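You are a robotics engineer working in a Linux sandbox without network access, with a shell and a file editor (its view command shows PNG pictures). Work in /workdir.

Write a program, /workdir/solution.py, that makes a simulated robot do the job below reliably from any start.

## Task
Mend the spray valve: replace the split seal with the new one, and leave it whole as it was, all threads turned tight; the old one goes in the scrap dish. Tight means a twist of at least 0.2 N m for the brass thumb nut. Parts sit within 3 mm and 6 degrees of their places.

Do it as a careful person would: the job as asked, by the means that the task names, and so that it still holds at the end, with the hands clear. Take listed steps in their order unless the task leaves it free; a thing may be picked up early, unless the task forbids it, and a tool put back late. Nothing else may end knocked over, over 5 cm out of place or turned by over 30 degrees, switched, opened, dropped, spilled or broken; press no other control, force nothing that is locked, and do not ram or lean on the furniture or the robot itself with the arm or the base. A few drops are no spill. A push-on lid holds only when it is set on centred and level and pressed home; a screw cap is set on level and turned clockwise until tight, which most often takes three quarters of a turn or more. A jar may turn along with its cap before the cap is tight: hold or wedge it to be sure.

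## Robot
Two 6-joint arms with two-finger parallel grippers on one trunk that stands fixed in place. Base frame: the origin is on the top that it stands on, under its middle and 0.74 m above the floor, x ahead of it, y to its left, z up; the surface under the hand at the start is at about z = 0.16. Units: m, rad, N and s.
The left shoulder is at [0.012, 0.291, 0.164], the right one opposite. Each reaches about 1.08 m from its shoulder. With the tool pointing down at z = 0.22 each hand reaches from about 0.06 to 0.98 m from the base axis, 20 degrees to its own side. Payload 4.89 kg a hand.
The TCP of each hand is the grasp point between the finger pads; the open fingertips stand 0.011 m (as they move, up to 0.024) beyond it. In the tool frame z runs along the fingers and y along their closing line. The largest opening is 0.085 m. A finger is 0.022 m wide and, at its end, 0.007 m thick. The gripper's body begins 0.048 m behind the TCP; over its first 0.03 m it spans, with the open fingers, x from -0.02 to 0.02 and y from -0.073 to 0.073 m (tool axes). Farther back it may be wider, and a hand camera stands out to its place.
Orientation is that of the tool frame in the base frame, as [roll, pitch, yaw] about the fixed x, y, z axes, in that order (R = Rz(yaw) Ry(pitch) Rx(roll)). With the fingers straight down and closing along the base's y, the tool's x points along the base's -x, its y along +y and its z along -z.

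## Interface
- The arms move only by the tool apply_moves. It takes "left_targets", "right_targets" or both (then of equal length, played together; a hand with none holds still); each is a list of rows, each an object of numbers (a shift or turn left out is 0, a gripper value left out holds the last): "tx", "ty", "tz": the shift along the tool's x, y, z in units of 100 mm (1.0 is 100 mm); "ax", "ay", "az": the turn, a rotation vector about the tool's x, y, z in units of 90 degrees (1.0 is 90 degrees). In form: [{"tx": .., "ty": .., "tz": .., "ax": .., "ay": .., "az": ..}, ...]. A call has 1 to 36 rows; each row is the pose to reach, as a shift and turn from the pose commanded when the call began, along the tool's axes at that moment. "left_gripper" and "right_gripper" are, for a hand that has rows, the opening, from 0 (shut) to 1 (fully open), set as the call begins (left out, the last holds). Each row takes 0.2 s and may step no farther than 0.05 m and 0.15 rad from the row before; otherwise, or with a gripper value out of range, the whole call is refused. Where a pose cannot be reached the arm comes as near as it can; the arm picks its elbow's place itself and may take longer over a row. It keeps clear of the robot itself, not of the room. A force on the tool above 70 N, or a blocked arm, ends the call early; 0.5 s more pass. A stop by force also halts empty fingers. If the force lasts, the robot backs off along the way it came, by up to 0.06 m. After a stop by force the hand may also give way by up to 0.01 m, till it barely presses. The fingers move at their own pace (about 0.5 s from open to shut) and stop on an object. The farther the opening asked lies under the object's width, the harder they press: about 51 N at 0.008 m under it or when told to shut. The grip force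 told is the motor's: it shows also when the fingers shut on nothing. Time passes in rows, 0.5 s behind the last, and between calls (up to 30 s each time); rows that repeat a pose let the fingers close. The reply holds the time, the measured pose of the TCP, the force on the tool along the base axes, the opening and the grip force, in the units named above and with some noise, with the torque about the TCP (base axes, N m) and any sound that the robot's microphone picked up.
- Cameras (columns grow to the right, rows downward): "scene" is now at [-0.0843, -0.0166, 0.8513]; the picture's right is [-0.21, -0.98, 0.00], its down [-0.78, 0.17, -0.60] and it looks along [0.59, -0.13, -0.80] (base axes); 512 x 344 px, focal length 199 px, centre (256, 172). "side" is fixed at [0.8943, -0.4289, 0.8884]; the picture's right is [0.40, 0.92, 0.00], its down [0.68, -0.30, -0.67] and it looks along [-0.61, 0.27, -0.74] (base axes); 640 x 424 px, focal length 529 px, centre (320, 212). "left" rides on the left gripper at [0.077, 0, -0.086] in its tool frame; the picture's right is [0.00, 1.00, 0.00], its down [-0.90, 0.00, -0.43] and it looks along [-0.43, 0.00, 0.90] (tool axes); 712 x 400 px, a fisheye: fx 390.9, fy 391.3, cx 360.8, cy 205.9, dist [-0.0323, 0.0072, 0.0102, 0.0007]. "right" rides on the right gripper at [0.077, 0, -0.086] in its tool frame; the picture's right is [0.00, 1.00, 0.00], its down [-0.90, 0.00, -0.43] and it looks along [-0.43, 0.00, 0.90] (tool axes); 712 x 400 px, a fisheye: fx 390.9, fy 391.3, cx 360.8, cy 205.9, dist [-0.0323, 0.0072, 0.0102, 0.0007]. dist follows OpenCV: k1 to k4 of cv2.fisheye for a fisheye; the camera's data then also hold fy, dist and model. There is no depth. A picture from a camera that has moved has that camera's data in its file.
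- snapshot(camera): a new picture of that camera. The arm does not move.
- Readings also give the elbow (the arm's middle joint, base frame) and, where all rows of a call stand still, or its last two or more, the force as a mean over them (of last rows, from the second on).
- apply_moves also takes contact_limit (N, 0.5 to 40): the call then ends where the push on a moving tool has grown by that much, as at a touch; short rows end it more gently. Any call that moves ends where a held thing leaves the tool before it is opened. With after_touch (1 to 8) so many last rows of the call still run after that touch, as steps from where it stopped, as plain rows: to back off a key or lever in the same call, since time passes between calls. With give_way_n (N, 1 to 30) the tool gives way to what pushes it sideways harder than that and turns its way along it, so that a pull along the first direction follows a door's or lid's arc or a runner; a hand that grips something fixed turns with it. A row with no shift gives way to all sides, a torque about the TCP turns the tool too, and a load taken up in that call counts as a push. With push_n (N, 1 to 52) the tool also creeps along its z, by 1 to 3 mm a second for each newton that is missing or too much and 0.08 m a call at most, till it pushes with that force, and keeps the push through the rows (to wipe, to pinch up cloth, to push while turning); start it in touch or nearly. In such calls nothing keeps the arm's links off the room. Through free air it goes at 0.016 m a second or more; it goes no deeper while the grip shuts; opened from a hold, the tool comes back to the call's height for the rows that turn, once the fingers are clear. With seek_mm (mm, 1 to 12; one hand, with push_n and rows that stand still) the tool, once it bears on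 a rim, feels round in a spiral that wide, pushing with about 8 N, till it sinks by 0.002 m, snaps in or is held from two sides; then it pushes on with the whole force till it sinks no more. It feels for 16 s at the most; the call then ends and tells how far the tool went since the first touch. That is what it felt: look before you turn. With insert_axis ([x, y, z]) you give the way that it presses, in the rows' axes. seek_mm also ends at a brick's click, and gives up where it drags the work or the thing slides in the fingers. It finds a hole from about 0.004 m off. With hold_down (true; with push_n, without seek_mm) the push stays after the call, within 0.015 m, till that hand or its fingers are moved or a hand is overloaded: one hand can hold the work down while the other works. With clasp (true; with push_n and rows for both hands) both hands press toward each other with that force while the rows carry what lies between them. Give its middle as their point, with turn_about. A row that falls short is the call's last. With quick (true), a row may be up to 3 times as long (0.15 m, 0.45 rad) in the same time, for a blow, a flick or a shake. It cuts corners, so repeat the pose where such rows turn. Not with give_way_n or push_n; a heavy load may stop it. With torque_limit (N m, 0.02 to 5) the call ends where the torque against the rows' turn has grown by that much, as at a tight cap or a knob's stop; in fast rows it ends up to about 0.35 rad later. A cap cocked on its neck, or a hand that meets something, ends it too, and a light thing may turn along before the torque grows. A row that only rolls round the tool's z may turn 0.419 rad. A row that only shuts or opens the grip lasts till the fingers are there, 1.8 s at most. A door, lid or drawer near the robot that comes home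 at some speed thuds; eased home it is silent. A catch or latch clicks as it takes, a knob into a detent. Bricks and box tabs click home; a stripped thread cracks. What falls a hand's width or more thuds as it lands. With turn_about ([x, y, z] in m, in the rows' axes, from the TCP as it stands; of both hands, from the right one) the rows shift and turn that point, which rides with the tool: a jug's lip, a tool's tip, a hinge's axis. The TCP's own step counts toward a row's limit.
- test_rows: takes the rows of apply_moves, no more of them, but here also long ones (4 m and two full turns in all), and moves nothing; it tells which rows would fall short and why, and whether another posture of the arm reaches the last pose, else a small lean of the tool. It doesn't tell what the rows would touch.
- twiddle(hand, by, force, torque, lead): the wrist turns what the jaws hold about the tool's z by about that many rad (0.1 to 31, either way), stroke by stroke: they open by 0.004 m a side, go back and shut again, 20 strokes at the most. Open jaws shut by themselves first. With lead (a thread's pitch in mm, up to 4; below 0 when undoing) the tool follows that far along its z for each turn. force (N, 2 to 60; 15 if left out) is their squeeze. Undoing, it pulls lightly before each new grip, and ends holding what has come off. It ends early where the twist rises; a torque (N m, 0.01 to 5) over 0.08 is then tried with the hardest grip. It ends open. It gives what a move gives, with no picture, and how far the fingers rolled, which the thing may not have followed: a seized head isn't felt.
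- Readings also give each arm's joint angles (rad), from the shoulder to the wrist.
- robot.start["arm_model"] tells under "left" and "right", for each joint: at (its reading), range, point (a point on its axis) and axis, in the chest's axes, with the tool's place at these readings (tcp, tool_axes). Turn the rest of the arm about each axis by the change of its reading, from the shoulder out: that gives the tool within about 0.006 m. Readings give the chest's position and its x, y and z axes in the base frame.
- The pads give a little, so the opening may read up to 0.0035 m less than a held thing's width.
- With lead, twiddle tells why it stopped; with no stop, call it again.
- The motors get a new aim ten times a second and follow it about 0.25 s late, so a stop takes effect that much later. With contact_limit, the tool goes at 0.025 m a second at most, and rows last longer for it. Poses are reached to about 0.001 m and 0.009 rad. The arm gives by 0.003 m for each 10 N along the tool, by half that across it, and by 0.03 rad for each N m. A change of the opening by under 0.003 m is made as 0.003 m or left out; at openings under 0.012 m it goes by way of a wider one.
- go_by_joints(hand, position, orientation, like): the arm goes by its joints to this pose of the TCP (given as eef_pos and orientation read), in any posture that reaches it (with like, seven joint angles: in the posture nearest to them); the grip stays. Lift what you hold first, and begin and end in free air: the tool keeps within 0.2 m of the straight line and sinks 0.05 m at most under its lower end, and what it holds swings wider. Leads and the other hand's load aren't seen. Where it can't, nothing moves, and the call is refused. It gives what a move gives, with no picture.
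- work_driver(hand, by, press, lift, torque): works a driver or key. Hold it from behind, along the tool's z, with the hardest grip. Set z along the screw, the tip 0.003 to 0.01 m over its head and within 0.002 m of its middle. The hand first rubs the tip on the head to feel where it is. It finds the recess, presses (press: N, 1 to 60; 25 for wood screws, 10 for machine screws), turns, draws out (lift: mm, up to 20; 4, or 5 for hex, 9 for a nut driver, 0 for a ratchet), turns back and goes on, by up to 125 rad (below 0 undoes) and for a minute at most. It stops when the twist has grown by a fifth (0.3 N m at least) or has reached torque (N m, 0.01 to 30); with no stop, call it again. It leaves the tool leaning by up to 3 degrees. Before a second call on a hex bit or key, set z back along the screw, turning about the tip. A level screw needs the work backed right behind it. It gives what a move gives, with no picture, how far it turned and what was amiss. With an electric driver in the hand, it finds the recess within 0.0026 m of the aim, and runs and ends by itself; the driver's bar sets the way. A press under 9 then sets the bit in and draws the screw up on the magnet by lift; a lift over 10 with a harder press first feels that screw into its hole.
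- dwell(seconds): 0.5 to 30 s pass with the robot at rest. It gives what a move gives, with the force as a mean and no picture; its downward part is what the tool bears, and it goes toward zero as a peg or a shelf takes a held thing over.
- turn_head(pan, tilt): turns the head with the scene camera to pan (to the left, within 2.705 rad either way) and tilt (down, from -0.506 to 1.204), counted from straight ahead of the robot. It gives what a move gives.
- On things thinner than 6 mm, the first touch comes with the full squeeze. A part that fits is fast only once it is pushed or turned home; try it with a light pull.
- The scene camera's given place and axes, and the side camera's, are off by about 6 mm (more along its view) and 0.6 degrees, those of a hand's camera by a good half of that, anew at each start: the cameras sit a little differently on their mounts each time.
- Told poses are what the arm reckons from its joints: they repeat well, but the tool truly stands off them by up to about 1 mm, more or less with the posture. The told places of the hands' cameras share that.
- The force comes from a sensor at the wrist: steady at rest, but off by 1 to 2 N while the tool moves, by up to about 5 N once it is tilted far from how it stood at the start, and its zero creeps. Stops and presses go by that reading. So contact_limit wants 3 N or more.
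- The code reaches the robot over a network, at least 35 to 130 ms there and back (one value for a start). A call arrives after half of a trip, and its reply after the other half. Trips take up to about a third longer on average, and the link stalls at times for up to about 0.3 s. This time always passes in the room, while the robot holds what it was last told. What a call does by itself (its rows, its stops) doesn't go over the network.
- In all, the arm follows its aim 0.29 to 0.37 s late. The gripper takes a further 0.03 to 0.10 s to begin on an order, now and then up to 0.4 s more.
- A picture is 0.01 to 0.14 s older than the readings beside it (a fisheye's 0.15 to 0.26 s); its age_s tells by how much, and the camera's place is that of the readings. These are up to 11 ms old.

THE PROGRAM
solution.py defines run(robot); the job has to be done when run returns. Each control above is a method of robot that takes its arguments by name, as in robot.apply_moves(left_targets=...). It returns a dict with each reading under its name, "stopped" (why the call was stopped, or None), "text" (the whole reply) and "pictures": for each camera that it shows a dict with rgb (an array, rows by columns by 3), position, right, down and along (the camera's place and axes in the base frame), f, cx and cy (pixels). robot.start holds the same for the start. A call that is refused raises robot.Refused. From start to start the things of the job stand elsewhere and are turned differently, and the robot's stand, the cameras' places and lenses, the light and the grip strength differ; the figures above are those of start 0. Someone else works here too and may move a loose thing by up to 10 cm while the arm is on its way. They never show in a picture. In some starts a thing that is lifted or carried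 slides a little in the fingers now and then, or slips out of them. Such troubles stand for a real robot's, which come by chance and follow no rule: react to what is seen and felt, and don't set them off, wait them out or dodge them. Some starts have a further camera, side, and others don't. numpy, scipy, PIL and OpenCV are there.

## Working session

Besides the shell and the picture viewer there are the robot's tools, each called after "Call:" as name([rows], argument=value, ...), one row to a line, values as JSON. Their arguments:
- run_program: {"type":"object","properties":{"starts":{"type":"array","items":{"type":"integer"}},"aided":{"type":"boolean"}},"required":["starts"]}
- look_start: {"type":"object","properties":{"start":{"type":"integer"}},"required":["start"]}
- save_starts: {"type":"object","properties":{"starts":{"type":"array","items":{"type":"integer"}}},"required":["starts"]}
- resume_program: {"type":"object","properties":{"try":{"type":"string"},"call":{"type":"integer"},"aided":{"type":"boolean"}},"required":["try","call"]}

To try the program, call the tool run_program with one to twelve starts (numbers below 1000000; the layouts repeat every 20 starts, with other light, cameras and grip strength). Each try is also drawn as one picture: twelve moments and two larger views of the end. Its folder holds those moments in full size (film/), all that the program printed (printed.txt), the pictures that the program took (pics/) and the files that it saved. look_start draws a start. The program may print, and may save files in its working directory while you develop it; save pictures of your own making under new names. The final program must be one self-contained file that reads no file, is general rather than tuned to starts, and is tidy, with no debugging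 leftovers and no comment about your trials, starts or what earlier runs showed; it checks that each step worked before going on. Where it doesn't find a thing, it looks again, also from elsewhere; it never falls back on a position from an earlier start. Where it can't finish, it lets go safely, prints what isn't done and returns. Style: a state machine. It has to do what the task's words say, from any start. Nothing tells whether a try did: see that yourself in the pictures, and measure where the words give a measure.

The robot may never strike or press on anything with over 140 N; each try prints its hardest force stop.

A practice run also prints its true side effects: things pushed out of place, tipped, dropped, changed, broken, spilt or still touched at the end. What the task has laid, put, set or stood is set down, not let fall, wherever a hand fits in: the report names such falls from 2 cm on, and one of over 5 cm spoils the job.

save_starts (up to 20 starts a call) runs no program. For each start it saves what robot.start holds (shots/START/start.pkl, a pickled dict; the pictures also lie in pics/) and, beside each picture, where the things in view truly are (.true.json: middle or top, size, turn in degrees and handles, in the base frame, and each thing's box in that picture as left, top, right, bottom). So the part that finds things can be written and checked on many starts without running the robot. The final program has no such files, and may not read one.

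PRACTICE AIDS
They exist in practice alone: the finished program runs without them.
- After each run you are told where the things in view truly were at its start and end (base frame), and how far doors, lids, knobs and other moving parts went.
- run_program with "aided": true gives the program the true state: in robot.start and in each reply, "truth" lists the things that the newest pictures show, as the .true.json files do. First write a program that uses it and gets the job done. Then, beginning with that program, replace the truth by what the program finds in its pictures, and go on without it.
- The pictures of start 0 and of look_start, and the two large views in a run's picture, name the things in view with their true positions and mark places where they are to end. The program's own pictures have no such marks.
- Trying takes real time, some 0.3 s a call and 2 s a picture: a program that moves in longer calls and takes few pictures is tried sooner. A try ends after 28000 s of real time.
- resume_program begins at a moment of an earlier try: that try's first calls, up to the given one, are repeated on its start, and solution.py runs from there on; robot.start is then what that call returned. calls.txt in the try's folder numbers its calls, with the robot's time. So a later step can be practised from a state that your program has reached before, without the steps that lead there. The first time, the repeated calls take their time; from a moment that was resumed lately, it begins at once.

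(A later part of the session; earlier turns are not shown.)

```bash
cd /workdir; ls; cat motion.py; cat body_collect.py
```

```text
base.py
body.py
body_collect.py
mont.py
motion.py
pics
runs
shots
solution.py
start0
summ.py
v
import numpy as np, cv2, pickle
from scipy.spatial.transform import Rotation

DOWN = Rotation.from_euler("xyz", [np.pi, 0.0, np.pi])
FULL_OPENING = 0.085

def upright(yaw, lean=(0.0, 0.0, 0.0)):
    return Rotation.from_rotvec(lean) * Rotation.from_euler("z", yaw) * DOWN

def tip(w):
    return 0.011+np.sqrt(0.0571**2-(0.03706-(0.085-w)/2)**2)-0.04346

class Arm:
    def __init__(self, robot, side):
        self.robot, self.side = robot, side
        self.reply = robot.start
        self.base = np.array(robot.start["arm_model"][side]["point"][0][:2]) if "arm_model" in robot.start else np.array([0.06, 0.42 if side=='left' else -0.42])
        q=self.read("joint angles")
        self.yaw = (q[6]-q[0]) if side=='left' else (q[0]-q[6])
        self.adopt()
    def read(self, name): return self.reply[f"{self.side}_{name}"]
    @property
    def at(self): return np.array(self.read("eef_pos"))
    @property
    def turn(self): return Rotation.from_euler("xyz", self.read("orientation"))
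    @property
    def width(self): return self.read("grip_width")
    def adopt(self):
        self.pos = self.at
        twist = (self.turn * DOWN.inv()).apply([1, 0, 0])
        self.yaw += (np.arctan2(twist[1], twist[0]) - self.yaw + np.pi) % (2 * np.pi) - np.pi
        self.lean = (self.turn * upright(self.yaw).inv()).as_rotvec()
    def send(self, poses, opening=None, **limits):
        back = upright(self.yaw, self.lean).inv()
        rows = []
        for pos, yaw, lean in poses:
            shift = back.apply(pos - self.pos) * 10
            if np.allclose(lean, self.lean) and np.linalg.norm(lean) < 1e-6:
                turn = np.array([0, 0, self.yaw - yaw])
            else:
                turn = (back * upright(yaw, lean)).as_rotvec()
            rows.append(dict(zip(("tx", "ty", "tz", "ax", "ay", "az"), map(float, [*shift, *(turn / (np.pi / 2))]))))
        order = {f"{self.side}_targets": rows}
        if opening is not None: order[f"{self.side}_gripper"] = float(np.clip(opening / FULL_OPENING, 0, 1))
        self.reply = self.robot.apply_moves(**order, **limits)
        short = any("out of reach" in k for k in self.reply)
        if short: print('SHORT', [f'{k}: {v}' for k,v in self.reply.items() if 'out of reach' in k], poses[-1][:2])
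        if self.reply["stopped"] or short or "push_n" in limits:
            lean, yaw = self.lean, self.yaw
            steady = all(abs(y - yaw) < 1e-9 and np.allclose(l, lean) for _, y, l in poses)
            level = all(np.allclose(l, lean) for _, y, l in poses)
            self.adopt()
            if steady: self.yaw = yaw
            if level: self.lean = lean
            return False
        self.pos, self.yaw, self.lean = poses[-1]
        return True
    def move(self, pos=None, yaw=None, lean=None, opening=None, step=0.045, turn=None, rest=0, **limits):
        pos = self.pos if pos is None else np.array(pos, float)
        yaw = self.yaw if yaw is None else yaw
        lean = self.lean if lean is None else np.array(lean, float)
        way, tilt = np.linalg.norm(pos - self.pos), np.linalg.norm(lean - self.lean)
        if turn is None: turn = 0.41 if way < 0.002 and tilt < 1e-6 and np.linalg.norm(lean) < 1e-6 else 0.14
        n = max(1, int(np.ceil(max(way / step, (abs(yaw - self.yaw) + tilt) / turn))))
        poses = [(self.pos + (pos - self.pos) * s, self.yaw + (yaw - self.yaw) * s, self.lean + (lean - self.lean) * s) for s in np.arange(1, n + 1) / n]
        poses += poses[-1:] * rest
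        size = 36 if turn > 0.15 else 20
        for k in range(0, len(poses), size):
            if not self.send(poses[k:k + size], opening, **limits): return False
        return True
    def grip(self, opening): return self.move(opening=opening)
    def settle(self, xy, tol=0.00015):
        for k in range(4):
            miss = np.array([*(xy - self.at[:2]), 0])
            print('   settle', np.round(miss[:2]*1000,2))
            if np.linalg.norm(miss) < tol: break
            self.move(self.pos + miss, rest=1)

def short(A):
    r=A.reply
    keys=['t','left_eef_pos','left_contact_force','left_mean force','left_wrist_torque','left_grip_width','left_grip_force']
    return ' '.join(f"{k.replace('left_','')[:3]}={r[k]}" for k in keys if k in r).replace(', ',',')+f" q6={r['left_joint angles'][6]} "+(str(r['stopped'])[15:75] if r['stopped'] else '')+' '.join(f'{k}={v}' for k,v in r.items() if not k.startswith(('left','right','chest','head','truth','pictures','text','stopped')) and k!='t')

LOG=[]; TRUTH={}
def snap(A, tag, cam='left', show=()):
    r=A.robot.snapshot(camera=cam)
    T={t['name']:t for t in r.get('truth',[])}
    TRUTH.update(T)
    LOG.append(dict(tag=tag,cam=cam,pos=A.at,ori=A.read('orientation'),width=A.width,truth=T,t=r.get('t')))
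    pickle.dump(LOG,open('log.pkl','wb'))
    if show: print('    ',tag,'; '.join(f"{n[:12]} {t.get('centre')} y{t.get('yaw')} t{t.get('tilt')}" for n,t in T.items() if any(s in n for s in show)))
    return T

def park(R):
    R.move([*R.pos[:2], 0.40], yaw=0, lean=[0,0,0])
    d = R.pos[:2] - R.base
    a0, r0 = np.arctan2(d[1], d[0]), np.linalg.norm(d)
    a1, r1 = -2.25, 0.53
    n = int(np.ceil((a0 - a1) / 0.075))
    poses = [(np.array([*(R.base + (r0 + (r1 - r0) * s) * np.array([np.cos(a0 + (a1 - a0) * s), np.sin(a0 + (a1 - a0) * s)])), 0.40]), (a1 - a0) * s, np.zeros(3)) for s in np.arange(1, n + 1) / n]
    for k in range(0, n, 20): R.send(poses[k:k + 20])
    print('parked', R.at, R.read('joint angles'), R.read('elbow'))
def cam_over(xy, yaw, z):
    return [xy[0] + 0.077 * np.cos(yaw), xy[1] + 0.077 * np.sin(yaw), z]
def C(n): return np.array(TRUTH[n]['centre'],float)
def yaw_at(p):
    d=p[:2]-np.array([0.06,-0.42])
    return -0.9 if np.linalg.norm(d)<0.25 else 0.0
def put(L,p,off,name,w):
    y=yaw_at(p)
    L.move(cam_over(p,y,0.17),y,rest=1); snap(L,'carry_'+name,show=(name,))
    L.move([*p,0.17]); L.move([*p,0.008+off+0.008])
    L.move([*p,off-0.005],contact_limit=3.5); print('set',short(L))
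    snap(L,'set_'+name); L.grip(w); L.move([*p,0.10],rest=1); snap(L,'left_'+name,show=(name,)); L.move([*p,0.17])
def take(L,name,w0,w1,hz):
    for k in range(3):
        p=C(name); y=yaw_at(p)
        L.move([*L.pos[:2],0.17],opening=w0); L.move(cam_over(p,y,0.17),y,rest=1); snap(L,'high_'+name,show=(name,))
        if np.linalg.norm(C(name)-p)<0.003: break
    p=C(name); z0=TRUTH[name]['foot_top_z'][0]
    L.move([*p[:2],0.17]); L.move([*p[:2],0.085],rest=1); snap(L,'hover_'+name)
    L.move([*p[:2],max(z0,0)+hz+tip(w1)],rest=1); L.settle(C(name)[:2],0.0003); snap(L,'around_'+name)
    L.grip(w1); print('grip',name,short(L)); snap(L,'gripped_'+name)
    L.move([*p[:2],0.17],step=0.03,rest=1); print('lift',short(L)); snap(L,'held_'+name,show=(name,))
def fit(L,name,V,zend,off):
    L.move(cam_over(V,0,0.17),0,rest=1); snap(L,'valve_before_'+name,show=(name,'valve'))
    t=TRUTH['clamped spray valve']
    L.move([*V,0.17]); L.move([*V,0.119+off+0.003],rest=1); L.settle(V); snap(L,'over_'+name,show=(name,))
    L.move(L.pos+[0,0,zend+off-0.004-L.pos[2]],contact_limit=3.5); print('fit',name,short(L),'gap',round(L.at[2]-off-zend,4)); snap(L,'fitted_'+name,show=(name,))
    if L.at[2]-off-zend>0.003 and name!='new seal':
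        L.move(rest=2,push_n=8,seek_mm=3); print('seek',short(L),'gap',round(L.at[2]-off-zend,4)); snap(L,'sought_'+name,show=(name,))
def run(robot):
    L=Arm(robot,'left'); R=Arm(robot,'right')
    TRUTH.update({t['name']:t for t in robot.start['truth']})
    park(R)
    L.reply=R.reply
    L.move([*L.pos[:2],0.40],0,[0,0,0],opening=0.085)
    for y in (0.10,-0.20):
        L.move([0.30,y,0.32],0,[0,0.44,0],rest=1); snap(L,'overview')
    snap(L,'scene','scene')
    V=C('brass thumb nut')[:2]
    L.move(cam_over(V,0,0.25),0,[0,0,0],rest=1); snap(L,'cal')
    V=C('brass thumb nut')[:2]
    for y in (0,1.3,-1.3):
        L.move(cam_over(V,y,0.16),y,rest=1); snap(L,'cal')
    L.move([*V,0.22],rest=1); snap(L,'cal')
    L.move([*V,0.145],rest=1); snap(L,'cal')
    for y in (1.5,0,-2.0,-3.6):
        L.move(yaw=y,rest=1); snap(L,'cal')
    q1=L.read('joint angles')[0]; ya,yb=-2.7-q1,2.7-q1
    L.move(yaw=ya,opening=0.036)
    L.move([*V,0.1125+tip(0.026)],rest=1); L.settle(V)
    for k in range(8):
        L.grip(0.021)
        L.move(L.pos+[0,0,0.00086 if k<7 else 0],yb)
        if k==7: break
        L.grip(0.034); L.move(yaw=ya)
    V=L.at[:2]
    L.move(L.pos+[0,0,0.002],rest=2); print('pull',short(L))
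    L.move([*V,0.17]); L.move(yaw=0,rest=1); snap(L,'held_nut',show=('nut','valve'))
    b=TRUTH['spares board']; a=np.radians(b['yaw']); M=np.array([[np.cos(a),-np.sin(a)],[np.sin(a),np.cos(a)]])
    spots=sorted([np.array(b['centre'][:2])+M@[i*0.042,j*0.052] for i in (-1,1) for j in (-1,1)],key=lambda s:np.linalg.norm(s-C('new seal')[:2]))[1:]
    put(L,spots[0],0.026,'nut',0.042)
    L.move(cam_over(V,0,0.17),0,opening=0.068,rest=1); snap(L,'valve_face'); L.move([*V,0.17]); L.move([*V,0.096+tip(0.05)],rest=1); snap(L,'on_face')
    L.grip(0.047); L.move([*V,0.17],step=0.015,rest=1); print('lift',short(L)); snap(L,'held_face',show=('face',))
    put(L,spots[2],0.027,'face',0.066)
    L.move(cam_over(V,0,0.17),0,opening=0.054,rest=1); snap(L,'valve_diffuser'); L.move([*V,0.17]); L.move([*V,0.1005+tip(0.037)],rest=1); snap(L,'on_diffuser')
    L.grip(0.034); L.move([*V,0.17],step=0.015,rest=1); print('lift',short(L)); snap(L,'held_diffuser',show=('diffuser',))
    put(L,spots[1],0.025,'diffuser',0.053)
    L.move(cam_over(V,0,0.17),0,opening=0.048,rest=1); snap(L,'valve_split'); L.move([*V,0.17]); L.move([*V,0.0912+tip(0.026)],rest=1); snap(L,'on_split')
    L.grip(0.025); L.move([*V,0.17],step=0.01,rest=1); print('lift',short(L)); snap(L,'held_split',show=('split',))
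    put(L,C('scrap dish')[:2],0.025,'split',0.046)
    take(L,'new seal',0.05,0.030,0.0012)
    fit(L,'new seal',V,0.090,tip(0.030)+0.0012)
    L.grip(0.046); L.move([*V,0.15],rest=1); snap(L,'after_seal',show=('new seal',))
    take(L,'diffuser',0.054,0.034,0.0015)
    fit(L,'diffuser',V,0.099,tip(0.034)+0.0015)
    L.grip(0.052); L.move([*V,0.15],rest=1); snap(L,'after_diffuser',show=('diffuser',))
    take(L,'spray face',0.068,0.047,0.006)
    fit(L,'spray face',V,0.0905,tip(0.047)+0.006)
    L.grip(0.066); L.move([*V,0.15],rest=1); snap(L,'after_face',show=('face',))
    take(L,'brass thumb nut',0.042,0.021,0.002)
    fit(L,'brass thumb nut',V,0.117,tip(0.021)+0.002)
```

```bash
cd /workdir; ls runs; ls runs/009_start0 runs/009_start0/pics | head -120; cat mont.py; cat runs/009_start0/pics/$(ls runs/009_start0/pics | grep left.json | head -1)
```

```text
002_start0
003_start0
004_start0
005_start0
006_start0
007_start0
008_start0
009_start0
010_start0
011_start0
012_start1
012_start4
runs/009_start0:
calls.txt
film
film.png
log.pkl
pics
printed.txt
solution.py

runs/009_start0/pics:
000_left.json
000_left.png
000_right.json
000_right.png
000_scene.json
000_scene.png
000_side.json
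000_side.png
008_left.json
008_left.png
010_left.json
010_left.png
011_scene.json
011_scene.png
013_left.json
013_left.png
015_left.json
015_left.png
018_left.json
018_left.png
020_left.json
020_left.png
023_left.json
023_left.png
025_left.json
025_left.png
027_left.json
027_left.png
030_left.json
030_left.png
032_left.json
032_left.png
034_left.json
034_left.png
087_left.json
087_left.png
089_left.json
089_left.png
094_left.json
094_left.png
097_left.json
097_left.png
100_left.json
100_left.png
104_left.json
104_left.png
107_left.json
107_left.png
109_left.json
109_left.png
114_left.json
114_left.png
117_left.json
117_left.png
121_left.json
121_left.png
124_left.json
124_left.png
127_left.json
127_left.png
129_left.json
129_left.png
134_left.json
134_left.png
137_left.json
137_left.png
140_left.json
140_left.png
144_left.json
144_left.png
147_left.json
147_left.png
149_left.json
149_left.png
154_left.json
154_left.png
157_left.json
157_left.png
162_left.json
162_left.png
165_left.json
165_left.png
169_left.json
169_left.png
171_left.json
171_left.png
173_left.json
173_left.png
176_left.json
176_left.png
179_left.json
179_left.png
181_left.json
181_left.png
184_left.json
184_left.png
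188_left.json
188_left.png
191_left.json
191_left.png
193_left.json
193_left.png
195_left.json
195_left.png
197_left.json
197_left.png
199_left.json
199_left.png
207_left.json
207_left.png
import sys, cv2, numpy as np
def montage(files, out, cols=3, scale=1.0, crop=None, labels=True):
    ims=[]
    for f in files:
        im=cv2.imread(f)
        if crop: im=im[crop[1]:crop[3],crop[0]:crop[2]]
        if scale!=1: im=cv2.resize(im,None,fx=scale,fy=scale,interpolation=cv2.INTER_CUBIC if scale>1 else cv2.INTER_AREA)
        im=im.copy()
        if labels: cv2.putText(im,f[-34:],(3,12),0,0.4,(0,255,255),1)
        ims.append(im)
    h=max(i.shape[0] for i in ims); w=max(i.shape[1] for i in ims)
    rows=(len(ims)+cols-1)//cols
    M=np.zeros((rows*h,cols*w,3),np.uint8)
    for k,i in enumerate(ims):
        M[k//cols*h:k//cols*h+i.shape[0],k%cols*w:k%cols*w+i.shape[1]]=i
    cv2.imwrite(out,M)
if __name__=='__main__':
    out=sys.argv[1]; cols=int(sys.argv[2]); scale=float(sys.argv[3])
    montage(sys.argv[4:],out,cols,scale)
{"position": [0.4765, 0.0941, 0.381], "right": [0.0002, 1.0, -0.0007], "down": [0.9032, 0.0001, 0.4293], "along": [0.4293, -0.0007, -0.9032], "f": 390.9, "cx": 360.8, "cy": 205.9, "fy": 391.3, "dist": [-0.0323, 0.0072, 0.0102, 0.0007], "model": "fisheye", "age_s": 0.248}
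```

```bash
cd /workdir; sed -i 's/; L.settle(C(name)\[:2\],0.0003)//; s/; L.settle(V)//' body_collect.py; grep -n settle body_collect.py; cat motion.py body_collect.py > solution.py; python3 - <<'E'
import pickle,glob
L=pickle.load(open('runs/009_start0/log.pkl','rb'))
fs=sorted(f for f in glob.glob('runs/009_start0/pics/*.png') if '/000_' not in f)
print(len(L),len(fs))
print([(l['tag'],f[-12:-9]) for l,f in zip(L,fs)])
E
```

```text
70 70
[('overview', '008'), ('overview', '010'), ('scene', '11_'), ('cal', '013'), ('cal', '015'), ('cal', '018'), ('cal', '020'), ('cal', '023'), ('cal', '025'), ('cal', '027'), ('cal', '030'), ('cal', '032'), ('cal', '034'), ('held_nut', '087'), ('carry_nut', '089'), ('set_nut', '094'), ('left_nut', '097'), ('valve_face', '100'), ('on_face', '104'), ('held_face', '107'), ('carry_face', '109'), ('set_face', '114'), ('left_face', '117'), ('valve_diffuser', '121'), ('on_diffuser', '124'), ('held_diffuser', '127'), ('carry_diffuser', '129'), ('set_diffuser', '134'), ('left_diffuser', '137'), ('valve_split', '140'), ('on_split', '144'), ('held_split', '147'), ('carry_split', '149'), ('set_split', '154'), ('left_split', '157'), ('high_new seal', '162'), ('hover_new seal', '165'), ('around_new seal', '169'), ('gripped_new seal', '171'), ('held_new seal', '173'), ('valve_before_new seal', '176'), ('over_new seal', '179'), ('fitted_new seal', '181'), ('after_seal', '184'), ('high_diffuser', '188'), ('hover_diffuser', '191'), ('around_diffuser', '193'), ('gripped_diffuser', '195'), ('held_diffuser', '197'), ('valve_before_diffuser', '199'), ('over_diffuser', '207'), ('fitted_diffuser', '209'), ('after_diffuser', '212'), ('high_spray face', '216'), ('hover_spray face', '219'), ('around_spray face', '222'), ('gripped_spray face', '224'), ('held_spray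 face', '226'), ('valve_before_spray face', '228'), ('over_spray face', '236'), ('fitted_spray face', '238'), ('after_face', '241'), ('high_brass thumb nut', '245'), ('hover_brass thumb nut', '248'), ('around_brass thumb nut', '250'), ('gripped_brass thumb nut', '252'), ('held_brass thumb nut', '254'), ('valve_before_brass thumb nut', '256'), ('over_brass thumb nut', '264'), ('fitted_brass thumb nut', '266')]
```

Call:
run_program(starts=[8,15,36,29], aided=true)

```text
start 8: the program ran to its end; ended at 254 s after 214 calls; force stops 0; side effects: spv nut is still touched; picture: runs/013_start8/film.png
truly, at the start (base frame, m): clamped spray valve middle [0.171, -0.095, 0.059], turned -142.0 degrees; new seal middle [0.199, -0.323, 0.013], turned -143.0 degrees; spray face middle [0.127, -0.129, 0.1], turned -142.0 degrees; brass thumb nut middle [0.127, -0.129, 0.117], turned -142.0 degrees; spv scrap top [0.207, 0.103, 0.004], turned -86.0 degrees; spray valve leaflet middle [0.464, -0.15, 0.133], turned -89.0 degrees; spares board middle [0.251, -0.297, 0.004], turned -92.0 degrees; scrap dish middle [0.207, 0.103, 0.013], turned -86.0 degrees
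truly, at the end (base frame, m): clamped spray valve middle [0.171, -0.095, 0.059], turned -143.0 degrees; new seal middle [0.127, -0.128, 0.095], turned -92.0 degrees; spray face middle [0.127, -0.128, 0.101], turned -141.0 degrees; brass thumb nut middle [0.127, -0.128, 0.125], turned 72.0 degrees; split seal middle [0.207, 0.104, 0.009], turned -144.0 degrees; spv scrap top [0.207, 0.103, 0.004], turned -86.0 degrees; spares board middle [0.251, -0.297, 0.004], turned -92.0 degrees; scrap dish middle [0.207, 0.103, 0.013], turned -86.0 degrees; spray valve leaflet middle [0.464, -0.15, 0.133], turned -89.0 degrees
0] gri=0.0372 gri=16.2 q6=1.094 
     held_diffuser diffuser [0.302, -0.341, 0.149] y-143.0 t0
     valve_before_diffuser clamped spra [0.171, -0.095, 0.059] y-143.0 t0; diffuser [0.204, -0.128, 0.149] y-143.0 t0; spray valve  [0.464, -0.15, 0.133] y-89.0 t0
     over_diffuser diffuser [0.128, -0.128, 0.126] y-143.0 t0
fit diffuser t=214.6 eef=[0.1269,-0.1283,0.1245] con=[0.6,0.4,0.5] wri=[-0.05,0.04,0.02] gri=0.0372 gri=16.7 q6=1.204 1 (left hand): the force on the tool changed by as much as w gap 0.0005
     fitted_diffuser diffuser [0.128, -0.128, 0.104] y-143.0 t0
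     after_diffuser diffuser [0.128, -0.128, 0.104] y-143.0 t0
     high_spray face spray face [0.305, -0.256, 0.018] y-142.0 t0
grip spray face t=226.3 eef=[0.305,-0.2565,0.036] con=[-0.7,1.0,0.6] mea=[-0.54,1.03,0.85] wri=[-0.15,-0.11,0.02] gri=0.0517 gri=28.9 q6=1.035 
lift t=228.3 eef=[0.3045,-0.256,0.1697] con=[0.5,1.0,-1.5] wri=[-0.12,0.06,0.0] gri=0.0517 gri=29.3 q6=1.035 
     held_spray face spray face [0.304, -0.256, 0.152] y-142.0 t0
     valve_before_spray face clamped spra [0.171, -0.095, 0.059] y-143.0 t0; spray face [0.203, -0.129, 0.152] y-142.0 t0; spray valve  [0.464, -0.15, 0.133] y-89.0 t0
     over_spray face spray face [0.126, -0.129, 0.132] y-142.0 t0
fit spray face t=234.7 eef=[0.127,-0.1296,0.1182] con=[-0.3,-0.2,0.0] wri=[0.02,-0.08,0.01] gri=0.0517 gri=29.2 q6=1.204 1 (left hand): the force on the tool changed by as much as w gap -0.0
     fitted_spray face spray face [0.127, -0.129, 0.101] y-142.0 t0
     after_face spray face [0.127, -0.129, 0.101] y-142.0 t0
     high_brass thumb nut brass thumb  [0.201, -0.253, 0.014] y22.0 t0
grip brass thumb nut t=245.9 eef=[0.2011,-0.2523,0.035] con=[-0.3,1.2,-0.2] mea=[-0.48,1.05,-0.09] wri=[-0.14,-0.06,0.01] gri=0.0249 gri=21.2 q6=0.267 
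lift t=247.9 eef=[0.2007,-0.252,0.1706] con=[-0.2,0.6,-0.4] wri=[-0.07,-0.05,0.01] gri=0.0249 gri=21.4 q6=0.267 
     held_brass thumb nut brass thumb  [0.201, -0.252, 0.149] y22.0 t0
     valve_before_brass thumb nut clamped spra [0.171, -0.095, 0.059] y-143.0 t0; brass thumb  [0.204, -0.128, 0.149] y74.0 t0; spray valve  [0.464, -0.15, 0.133] y-89.0 t0
     over_brass thumb nut brass thumb  [0.128, -0.128, 0.127] y73.0 t0
fit brass thumb nut t=253.8 eef=[0.1269,-0.1283,0.1449] con=[0.2,0.8,-1.0] wri=[-0.09,0.03,0.01] gri=0.0249 gri=25.0 q6=1.204 1 (left hand): the force on the tool changed by as much as w gap 0.0015
     fitted_brass thumb nut brass thumb  [0.127, -0.128, 0.125] y72.0 t0

start 15: the program ran to its end; ended at 267 s after 214 calls; force stops 0; side effects: spv nut is still touched; picture: runs/013_start15/film.png
truly, at the start (base frame, m): clamped spray valve middle [0.325, 0.035, 0.059], turned -76.0 degrees; new seal middle [0.339, -0.121, 0.01], turned 115.0 degrees; spray face middle [0.339, -0.018, 0.1], turned -76.0 degrees; brass thumb nut middle [0.339, -0.018, 0.117], turned -76.0 degrees; spv scrap top [0.339, 0.268, 0.004], turned -81.0 degrees; spray valve leaflet middle [0.554, -0.033, 0.133], turned -91.0 degrees; spares board middle [0.312, -0.195, 0.004], turned -97.0 degrees; scrap dish middle [0.339, 0.268, 0.013], turned -81.0 degrees
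truly, at the end (base frame, m): clamped spray valve middle [0.326, 0.035, 0.059], turned -76.0 degrees; new seal middle [0.338, -0.123, 0.013], turned 112.0 degrees; diffuser middle [0.305, -0.185, 0.013], turned -76.0 degrees; spray face middle [0.34, -0.018, 0.1], turned -75.0 degrees; brass thumb nut middle [0.339, -0.018, 0.123], turned 107.0 degrees; split seal middle [0.338, 0.268, 0.009], turned -72.0 degrees; spv scrap top [0.339, 0.268, 0.004], turned -81.0 degrees; spray valve leaflet middle [0.554, -0.033, 0.133], turned -91.0 degrees; spares board middle [0.311, -0.188, 0.004], turned -97.0 degrees; scrap dish middle [0.339, 0.268, 0.013], turned -81.0 degrees
19.3 eef=[0.3588,-0.2386,0.1703] con=[-0.2,-0.3,-0.3] wri=[0.04,-0.03,-0.01] gri=0.0336 gri=0.1 q6=0.958 
     held_diffuser diffuser [0.305, -0.185, 0.013] y-76.0 t0
     valve_before_diffuser clamped spra [0.325, 0.035, 0.059] y-76.0 t0; diffuser [0.305, -0.185, 0.013] y-76.0 t0; spray valve  [0.554, -0.033, 0.133] y-91.0 t0
     over_diffuser diffuser [0.305, -0.185, 0.013] y-76.0 t0
fit diffuser t=226.2 eef=[0.3393,-0.0176,0.1202] con=[0.0,-0.8,0.6] wri=[0.11,0.01,0.01] gri=0.0336 gri=0.1 q6=0.74  gap -0.0038
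     fitted_diffuser diffuser [0.305, -0.185, 0.013] y-76.0 t0
     after_diffuser diffuser [0.305, -0.185, 0.013] y-76.0 t0
     high_spray face spray face [0.255, -0.226, 0.018] y-75.0 t0
grip spray face t=238.7 eef=[0.255,-0.2261,0.0359] con=[-0.2,-0.3,-0.1] mea=[-0.01,-0.65,0.21] wri=[0.03,-0.02,0.0] gri=0.0504 gri=18.0 q6=1.077 
lift t=240.8 eef=[0.2548,-0.2263,0.1701] con=[0.4,-0.9,-0.5] wri=[0.11,0.05,0.0] gri=0.0504 gri=17.8 q6=1.077 
     held_spray face spray face [0.255, -0.226, 0.153] y-75.0 t0
     valve_before_spray face clamped spra [0.325, 0.035, 0.059] y-76.0 t0; spray face [0.416, -0.018, 0.152] y-75.0 t0; spray valve  [0.554, -0.033, 0.133] y-91.0 t0
     over_spray face spray face [0.339, -0.018, 0.132] y-75.0 t0
fit spray face t=248.2 eef=[0.3395,-0.0179,0.1178] con=[0.1,-1.0,0.9] wri=[0.11,-0.01,0.01] gri=0.0504 gri=17.5 q6=0.74 1 (left hand): the force on the tool changed by as much as w gap -0.0004
     fitted_spray face spray face [0.34, -0.018, 0.1] y-75.0 t0
     after_face spray face [0.34, -0.018, 0.1] y-75.0 t0
     high_brass thumb nut brass thumb  [0.266, -0.142, 0.014] y106.0 t0
grip brass thumb nut t=259.1 eef=[0.2657,-0.1417,0.0343] con=[-0.1,-0.4,0.1] mea=[0.15,-0.44,0.1] wri=[0.05,0.01,0.02] gri=0.0249 gri=18.0 q6=0.993 
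lift t=261.2 eef=[0.2654,-0.1417,0.1696] con=[-0.2,-0.7,-0.7] wri=[0.09,-0.02,-0.02] gri=0.0249 gri=18.2 q6=0.993 
     held_brass thumb nut brass thumb  [0.266, -0.142, 0.149] y106.0 t0
     valve_before_brass thumb nut clamped spra [0.325, 0.035, 0.059] y-76.0 t0; brass thumb  [0.416, -0.018, 0.149] y106.0 t0; spray valve  [0.554, -0.033, 0.133] y-91.0 t0
     over_brass thumb nut brass thumb  [0.34, -0.018, 0.128] y106.0 t0
fit brass thumb nut t=267.3 eef=[0.3391,-0.0175,0.1429] con=[-0.3,-0.8,0.3] wri=[0.11,0.0,0.02] gri=0.0249 gri=18.6 q6=0.742 1 (left hand): the force on the tool changed by as much as w gap -0.0005
     fitted_brass thumb nut brass thumb  [0.339, -0.018, 0.123] y107.0 t0

start 36: the program ran to its end; ended at 271 s after 214 calls; force stops 0; side effects: spv nut is still touched; picture: runs/013_start36/film.png
truly, at the start (base frame, m): clamped spray valve middle [0.201, 0.046, 0.059], turned -45.0 degrees; new seal middle [0.362, -0.155, 0.013], turned 94.0 degrees; spray face middle [0.24, 0.007, 0.1], turned -45.0 degrees; brass thumb nut middle [0.24, 0.007, 0.117], turned -45.0 degrees; spv scrap top [0.364, 0.269, 0.004], turned -90.0 degrees; spray valve leaflet middle [0.563, -0.107, 0.133], turned -89.0 degrees; spares board middle [0.347, -0.194, 0.004], turned -77.0 degrees; scrap dish middle [0.364, 0.269, 0.013], turned -90.0 degrees
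truly, at the end (base frame, m): clamped spray valve middle [0.201, 0.046, 0.059], turned -45.0 degrees; new seal middle [0.24, 0.008, 0.095], turned 94.0 degrees; spray face middle [0.24, 0.008, 0.101], turned -44.0 degrees; brass thumb nut middle [0.24, 0.007, 0.123], turned 132.0 degrees; split seal middle [0.363, 0.27, 0.009], turned -40.0 degrees; spv scrap top [0.365, 0.269, 0.004], turned -89.0 degrees; spares board middle [0.347, -0.194, 0.004], turned -77.0 degrees; scrap dish middle [0.365, 0.269, 0.013], turned -89.0 degrees; spray valve leaflet middle [0.563, -0.107, 0.133], turned -89.0 degrees
0.3,-0.4] wri=[-0.04,-0.1,-0.02] gri=0.0384 gri=24.3 q6=0.894 
     held_diffuser diffuser [0.407, -0.223, 0.149] y-43.0 t0
     valve_before_diffuser clamped spra [0.201, 0.046, 0.059] y-45.0 t0; diffuser [0.317, 0.008, 0.149] y-43.0 t0; spray valve  [0.563, -0.107, 0.133] y-89.0 t0
     over_diffuser diffuser [0.24, 0.008, 0.126] y-43.0 t0
fit diffuser t=229.2 eef=[0.2401,0.0076,0.1242] con=[0.0,0.2,1.5] wri=[-0.03,-0.01,0.01] gri=0.0384 gri=24.8 q6=0.859 1 (left hand): the force on the tool changed by as much as w gap 0.0002
     fitted_diffuser diffuser [0.24, 0.008, 0.104] y-43.0 t0
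     after_diffuser diffuser [0.24, 0.008, 0.104] y-43.0 t0
     high_spray face spray face [0.306, -0.246, 0.018] y-44.0 t0
grip spray face t=241.5 eef=[0.3062,-0.2457,0.0357] con=[-0.1,0.9,0.7] mea=[-0.2,0.87,0.8] wri=[-0.12,-0.03,0.01] gri=0.0515 gri=28.7 q6=1.028 
lift t=243.7 eef=[0.3064,-0.246,0.17] con=[-0.2,0.8,-0.6] wri=[-0.11,-0.03,-0.02] gri=0.0515 gri=28.4 q6=1.028 
     held_spray face spray face [0.306, -0.246, 0.152] y-44.0 t0
     valve_before_spray face clamped spra [0.201, 0.046, 0.059] y-45.0 t0; spray face [0.317, 0.008, 0.153] y-44.0 t0; spray valve  [0.563, -0.107, 0.133] y-89.0 t0
     over_spray face spray face [0.24, 0.008, 0.132] y-44.0 t0
fit spray face t=251.0 eef=[0.24,0.0074,0.1181] con=[-0.2,0.5,1.6] wri=[-0.08,-0.05,0.0] gri=0.0515 gri=29.1 q6=0.859 1 (left hand): the force on the tool changed by as much as w gap -0.0001
     fitted_spray face spray face [0.24, 0.008, 0.101] y-44.0 t0
     after_face spray face [0.24, 0.008, 0.101] y-44.0 t0
     high_brass thumb nut brass thumb  [0.287, -0.164, 0.014] y131.0 t0
grip brass thumb nut t=262.9 eef=[0.2877,-0.1643,0.0342] con=[-0.8,0.6,1.2] mea=[-0.53,0.45,1.04] wri=[-0.06,-0.13,0.0] gri=0.026 gri=29.3 q6=0.986 
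lift t=265.0 eef=[0.2876,-0.1644,0.1703] con=[-0.3,1.0,-0.8] wri=[-0.14,-0.04,-0.02] gri=0.026 gri=29.6 q6=0.986 
     held_brass thumb nut brass thumb  [0.287, -0.164, 0.15] y131.0 t0
     valve_before_brass thumb nut clamped spra [0.201, 0.046, 0.059] y-45.0 t0; brass thumb  [0.317, 0.007, 0.15] y131.0 t0; spray valve  [0.563, -0.107, 0.133] y-89.0 t0
     over_brass thumb nut brass thumb  [0.24, 0.008, 0.128] y131.0 t0
fit brass thumb nut t=270.9 eef=[0.2408,0.0069,0.1426] con=[0.1,0.1,-1.7] wri=[-0.11,-0.08,0.01] gri=0.026 gri=30.0 q6=0.859 1 (left hand): the force on the tool changed by as much as w gap -0.0008
     fitted_brass thumb nut brass thumb  [0.24, 0.007, 0.123] y132.0 t0

start 29: the program ran to its end; ended at 265 s after 216 calls; force stops 1, the hardest at 70 N; side effects: spv nut is still touched; picture: runs/013_start29/film.png
truly, at the start (base frame, m): clamped spray valve middle [0.311, -0.061, 0.059], turned -85.0 degrees; new seal middle [0.235, -0.363, 0.013], turned 90.0 degrees; spray face middle [0.316, -0.115, 0.1], turned -85.0 degrees; brass thumb nut middle [0.316, -0.115, 0.117], turned -85.0 degrees; spv scrap top [0.275, 0.169, 0.004], turned -66.0 degrees; spray valve leaflet middle [0.514, -0.05, 0.133], turned -88.0 degrees; green t-shirt middle [0.342, -0.828, 0.044], its own corners (two of the hem, then the upper outer ends) [[0.247, -0.837, 0.005], [0.352, -0.808, 0.002], [0.261, -0.957, 0.012], [0.272, -0.768, 0.001]], the middle of its top edge [0.453, -0.86, 0.005], 12% lying open; bench cloth middle [0.981, -0.642, 0.163], its own corners [[0.88, -0.519, 0.163], [0.874, -0.755, 0.163], [1.076, -0.762, 0.163], [1.081, -0.526, 0.163]], 100% lying open
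truly, at the end (base frame, m): clamped spray valve middle [0.31, -0.062, 0.059], turned -85.0 degrees; new seal middle [0.317, -0.116, 0.104], turned 144.0 degrees; diffuser middle [0.3, -0.291, 0.013], turned 157.0 degrees; spray face middle [0.316, -0.118, 0.101], turned -76.0 degrees; brass thumb nut middle [0.317, -0.116, 0.125], turned -144.0 degrees; spv scrap top [0.275, 0.169, 0.004], turned -66.0 degrees; spray valve leaflet middle [0.514, -0.05, 0.133], turned -88.0 degrees; spares board middle [0.266, -0.291, 0.004], turned -71.0 degrees; scrap dish middle [0.275, 0.169, 0.013], turned -66.0 degrees
): the force on the tool changed by as much as w gap -0.0019
     fitted_diffuser diffuser [0.3, -0.291, 0.013] y157.0 t180
     after_diffuser diffuser [0.3, -0.291, 0.013] y157.0 t180
     high_spray face spray face [0.303, -0.235, 0.018] y-77.0 t0
grip spray face t=230.8 eef=[0.3027,-0.2348,0.0357] con=[-0.6,-0.3,0.3] mea=[-0.3,-0.41,0.22] wri=[0.05,-0.07,0.01] gri=0.0505 gri=17.8 q6=1.021 
lift t=232.9 eef=[0.3022,-0.2347,0.1695] con=[-0.1,-0.1,-1.1] wri=[0.03,-0.03,0.0] gri=0.0505 gri=18.7 q6=1.021 
     held_spray face spray face [0.302, -0.235, 0.152] y-76.0 t0
     valve_before_spray face clamped spra [0.31, -0.063, 0.059] y-85.0 t0; spray face [0.393, -0.115, 0.153] y-76.0 t0; spray valve  [0.514, -0.05, 0.133] y-88.0 t0
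     over_spray face spray face [0.316, -0.115, 0.133] y-76.0 t0
fit spray face t=239.3 eef=[0.3158,-0.1159,0.1236] con=[-1.1,-3.4,-2.6] wri=[0.05,-0.08,0.0] gri=0.0505 gri=18.2 q6=0.895 1 (left hand): the force on the tool changed by as much as w gap 0.0054
     fitted_spray face spray face [0.315, -0.116, 0.11] y-76.0 t0
seek t=248.0 eef=[0.3164,-0.1172,0.1176] con=[-1.3,0.5,0.8] mea=[-1.71,-2.02,6.29] wri=[0.04,-0.08,0.0] gri=0.0505 gri=18.2 q6=0.894 3 (left hand): it sank and bears again, or is held from two the left tool went since the first touch=[0.0008, -0.0013, -0.0005] gap -0.0006
     sought_spray face spray face [0.316, -0.118, 0.101] y-76.0 t0
     after_face spray face [0.316, -0.118, 0.101] y-76.0 t0
     high_brass thumb nut brass thumb  [0.315, -0.117, 0.123] y-144.0 t0
grip brass thumb nut t=258.6 eef=[0.3151,-0.1172,0.1418] con=[-0.4,0.3,-0.6] mea=[-0.2,0.38,-0.41] wri=[0.0,-0.05,-0.02] gri=0.0247 gri=18.3 q6=0.897 stops so far=1, the hardest at 70 N
lift t=259.9 eef=[0.3151,-0.1172,0.1687] con=[-0.1,-0.2,-0.7] wri=[0.04,-0.01,0.01] gri=0.0247 gri=17.9 q6=0.897 stops so far=1, the hardest at 70 N
     held_brass thumb nut brass thumb  [0.315, -0.118, 0.15] y-144.0 t0
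     valve_before_brass thumb nut clamped spra [0.31, -0.062, 0.059] y-85.0 t0; brass thumb  [0.394, -0.116, 0.149] y-144.0 t0; spray valve  [0.514, -0.05, 0.133] y-88.0 t0
     over_brass thumb nut brass thumb  [0.317, -0.116, 0.128] y-144.0 t0
fit brass thumb nut t=265.3 eef=[0.3168,-0.1151,0.1436] con=[-0.2,-0.4,0.6] wri=[0.07,-0.06,0.01] gri=0.0247 gri=18.3 q6=0.892 1 (left hand): the force on the tool changed by as much as wstops so far=1, the hardest at 70 N gap 0.0002
     fitted_brass thumb nut brass thumb  [0.317, -0.116, 0.125] y-144.0 t0
```

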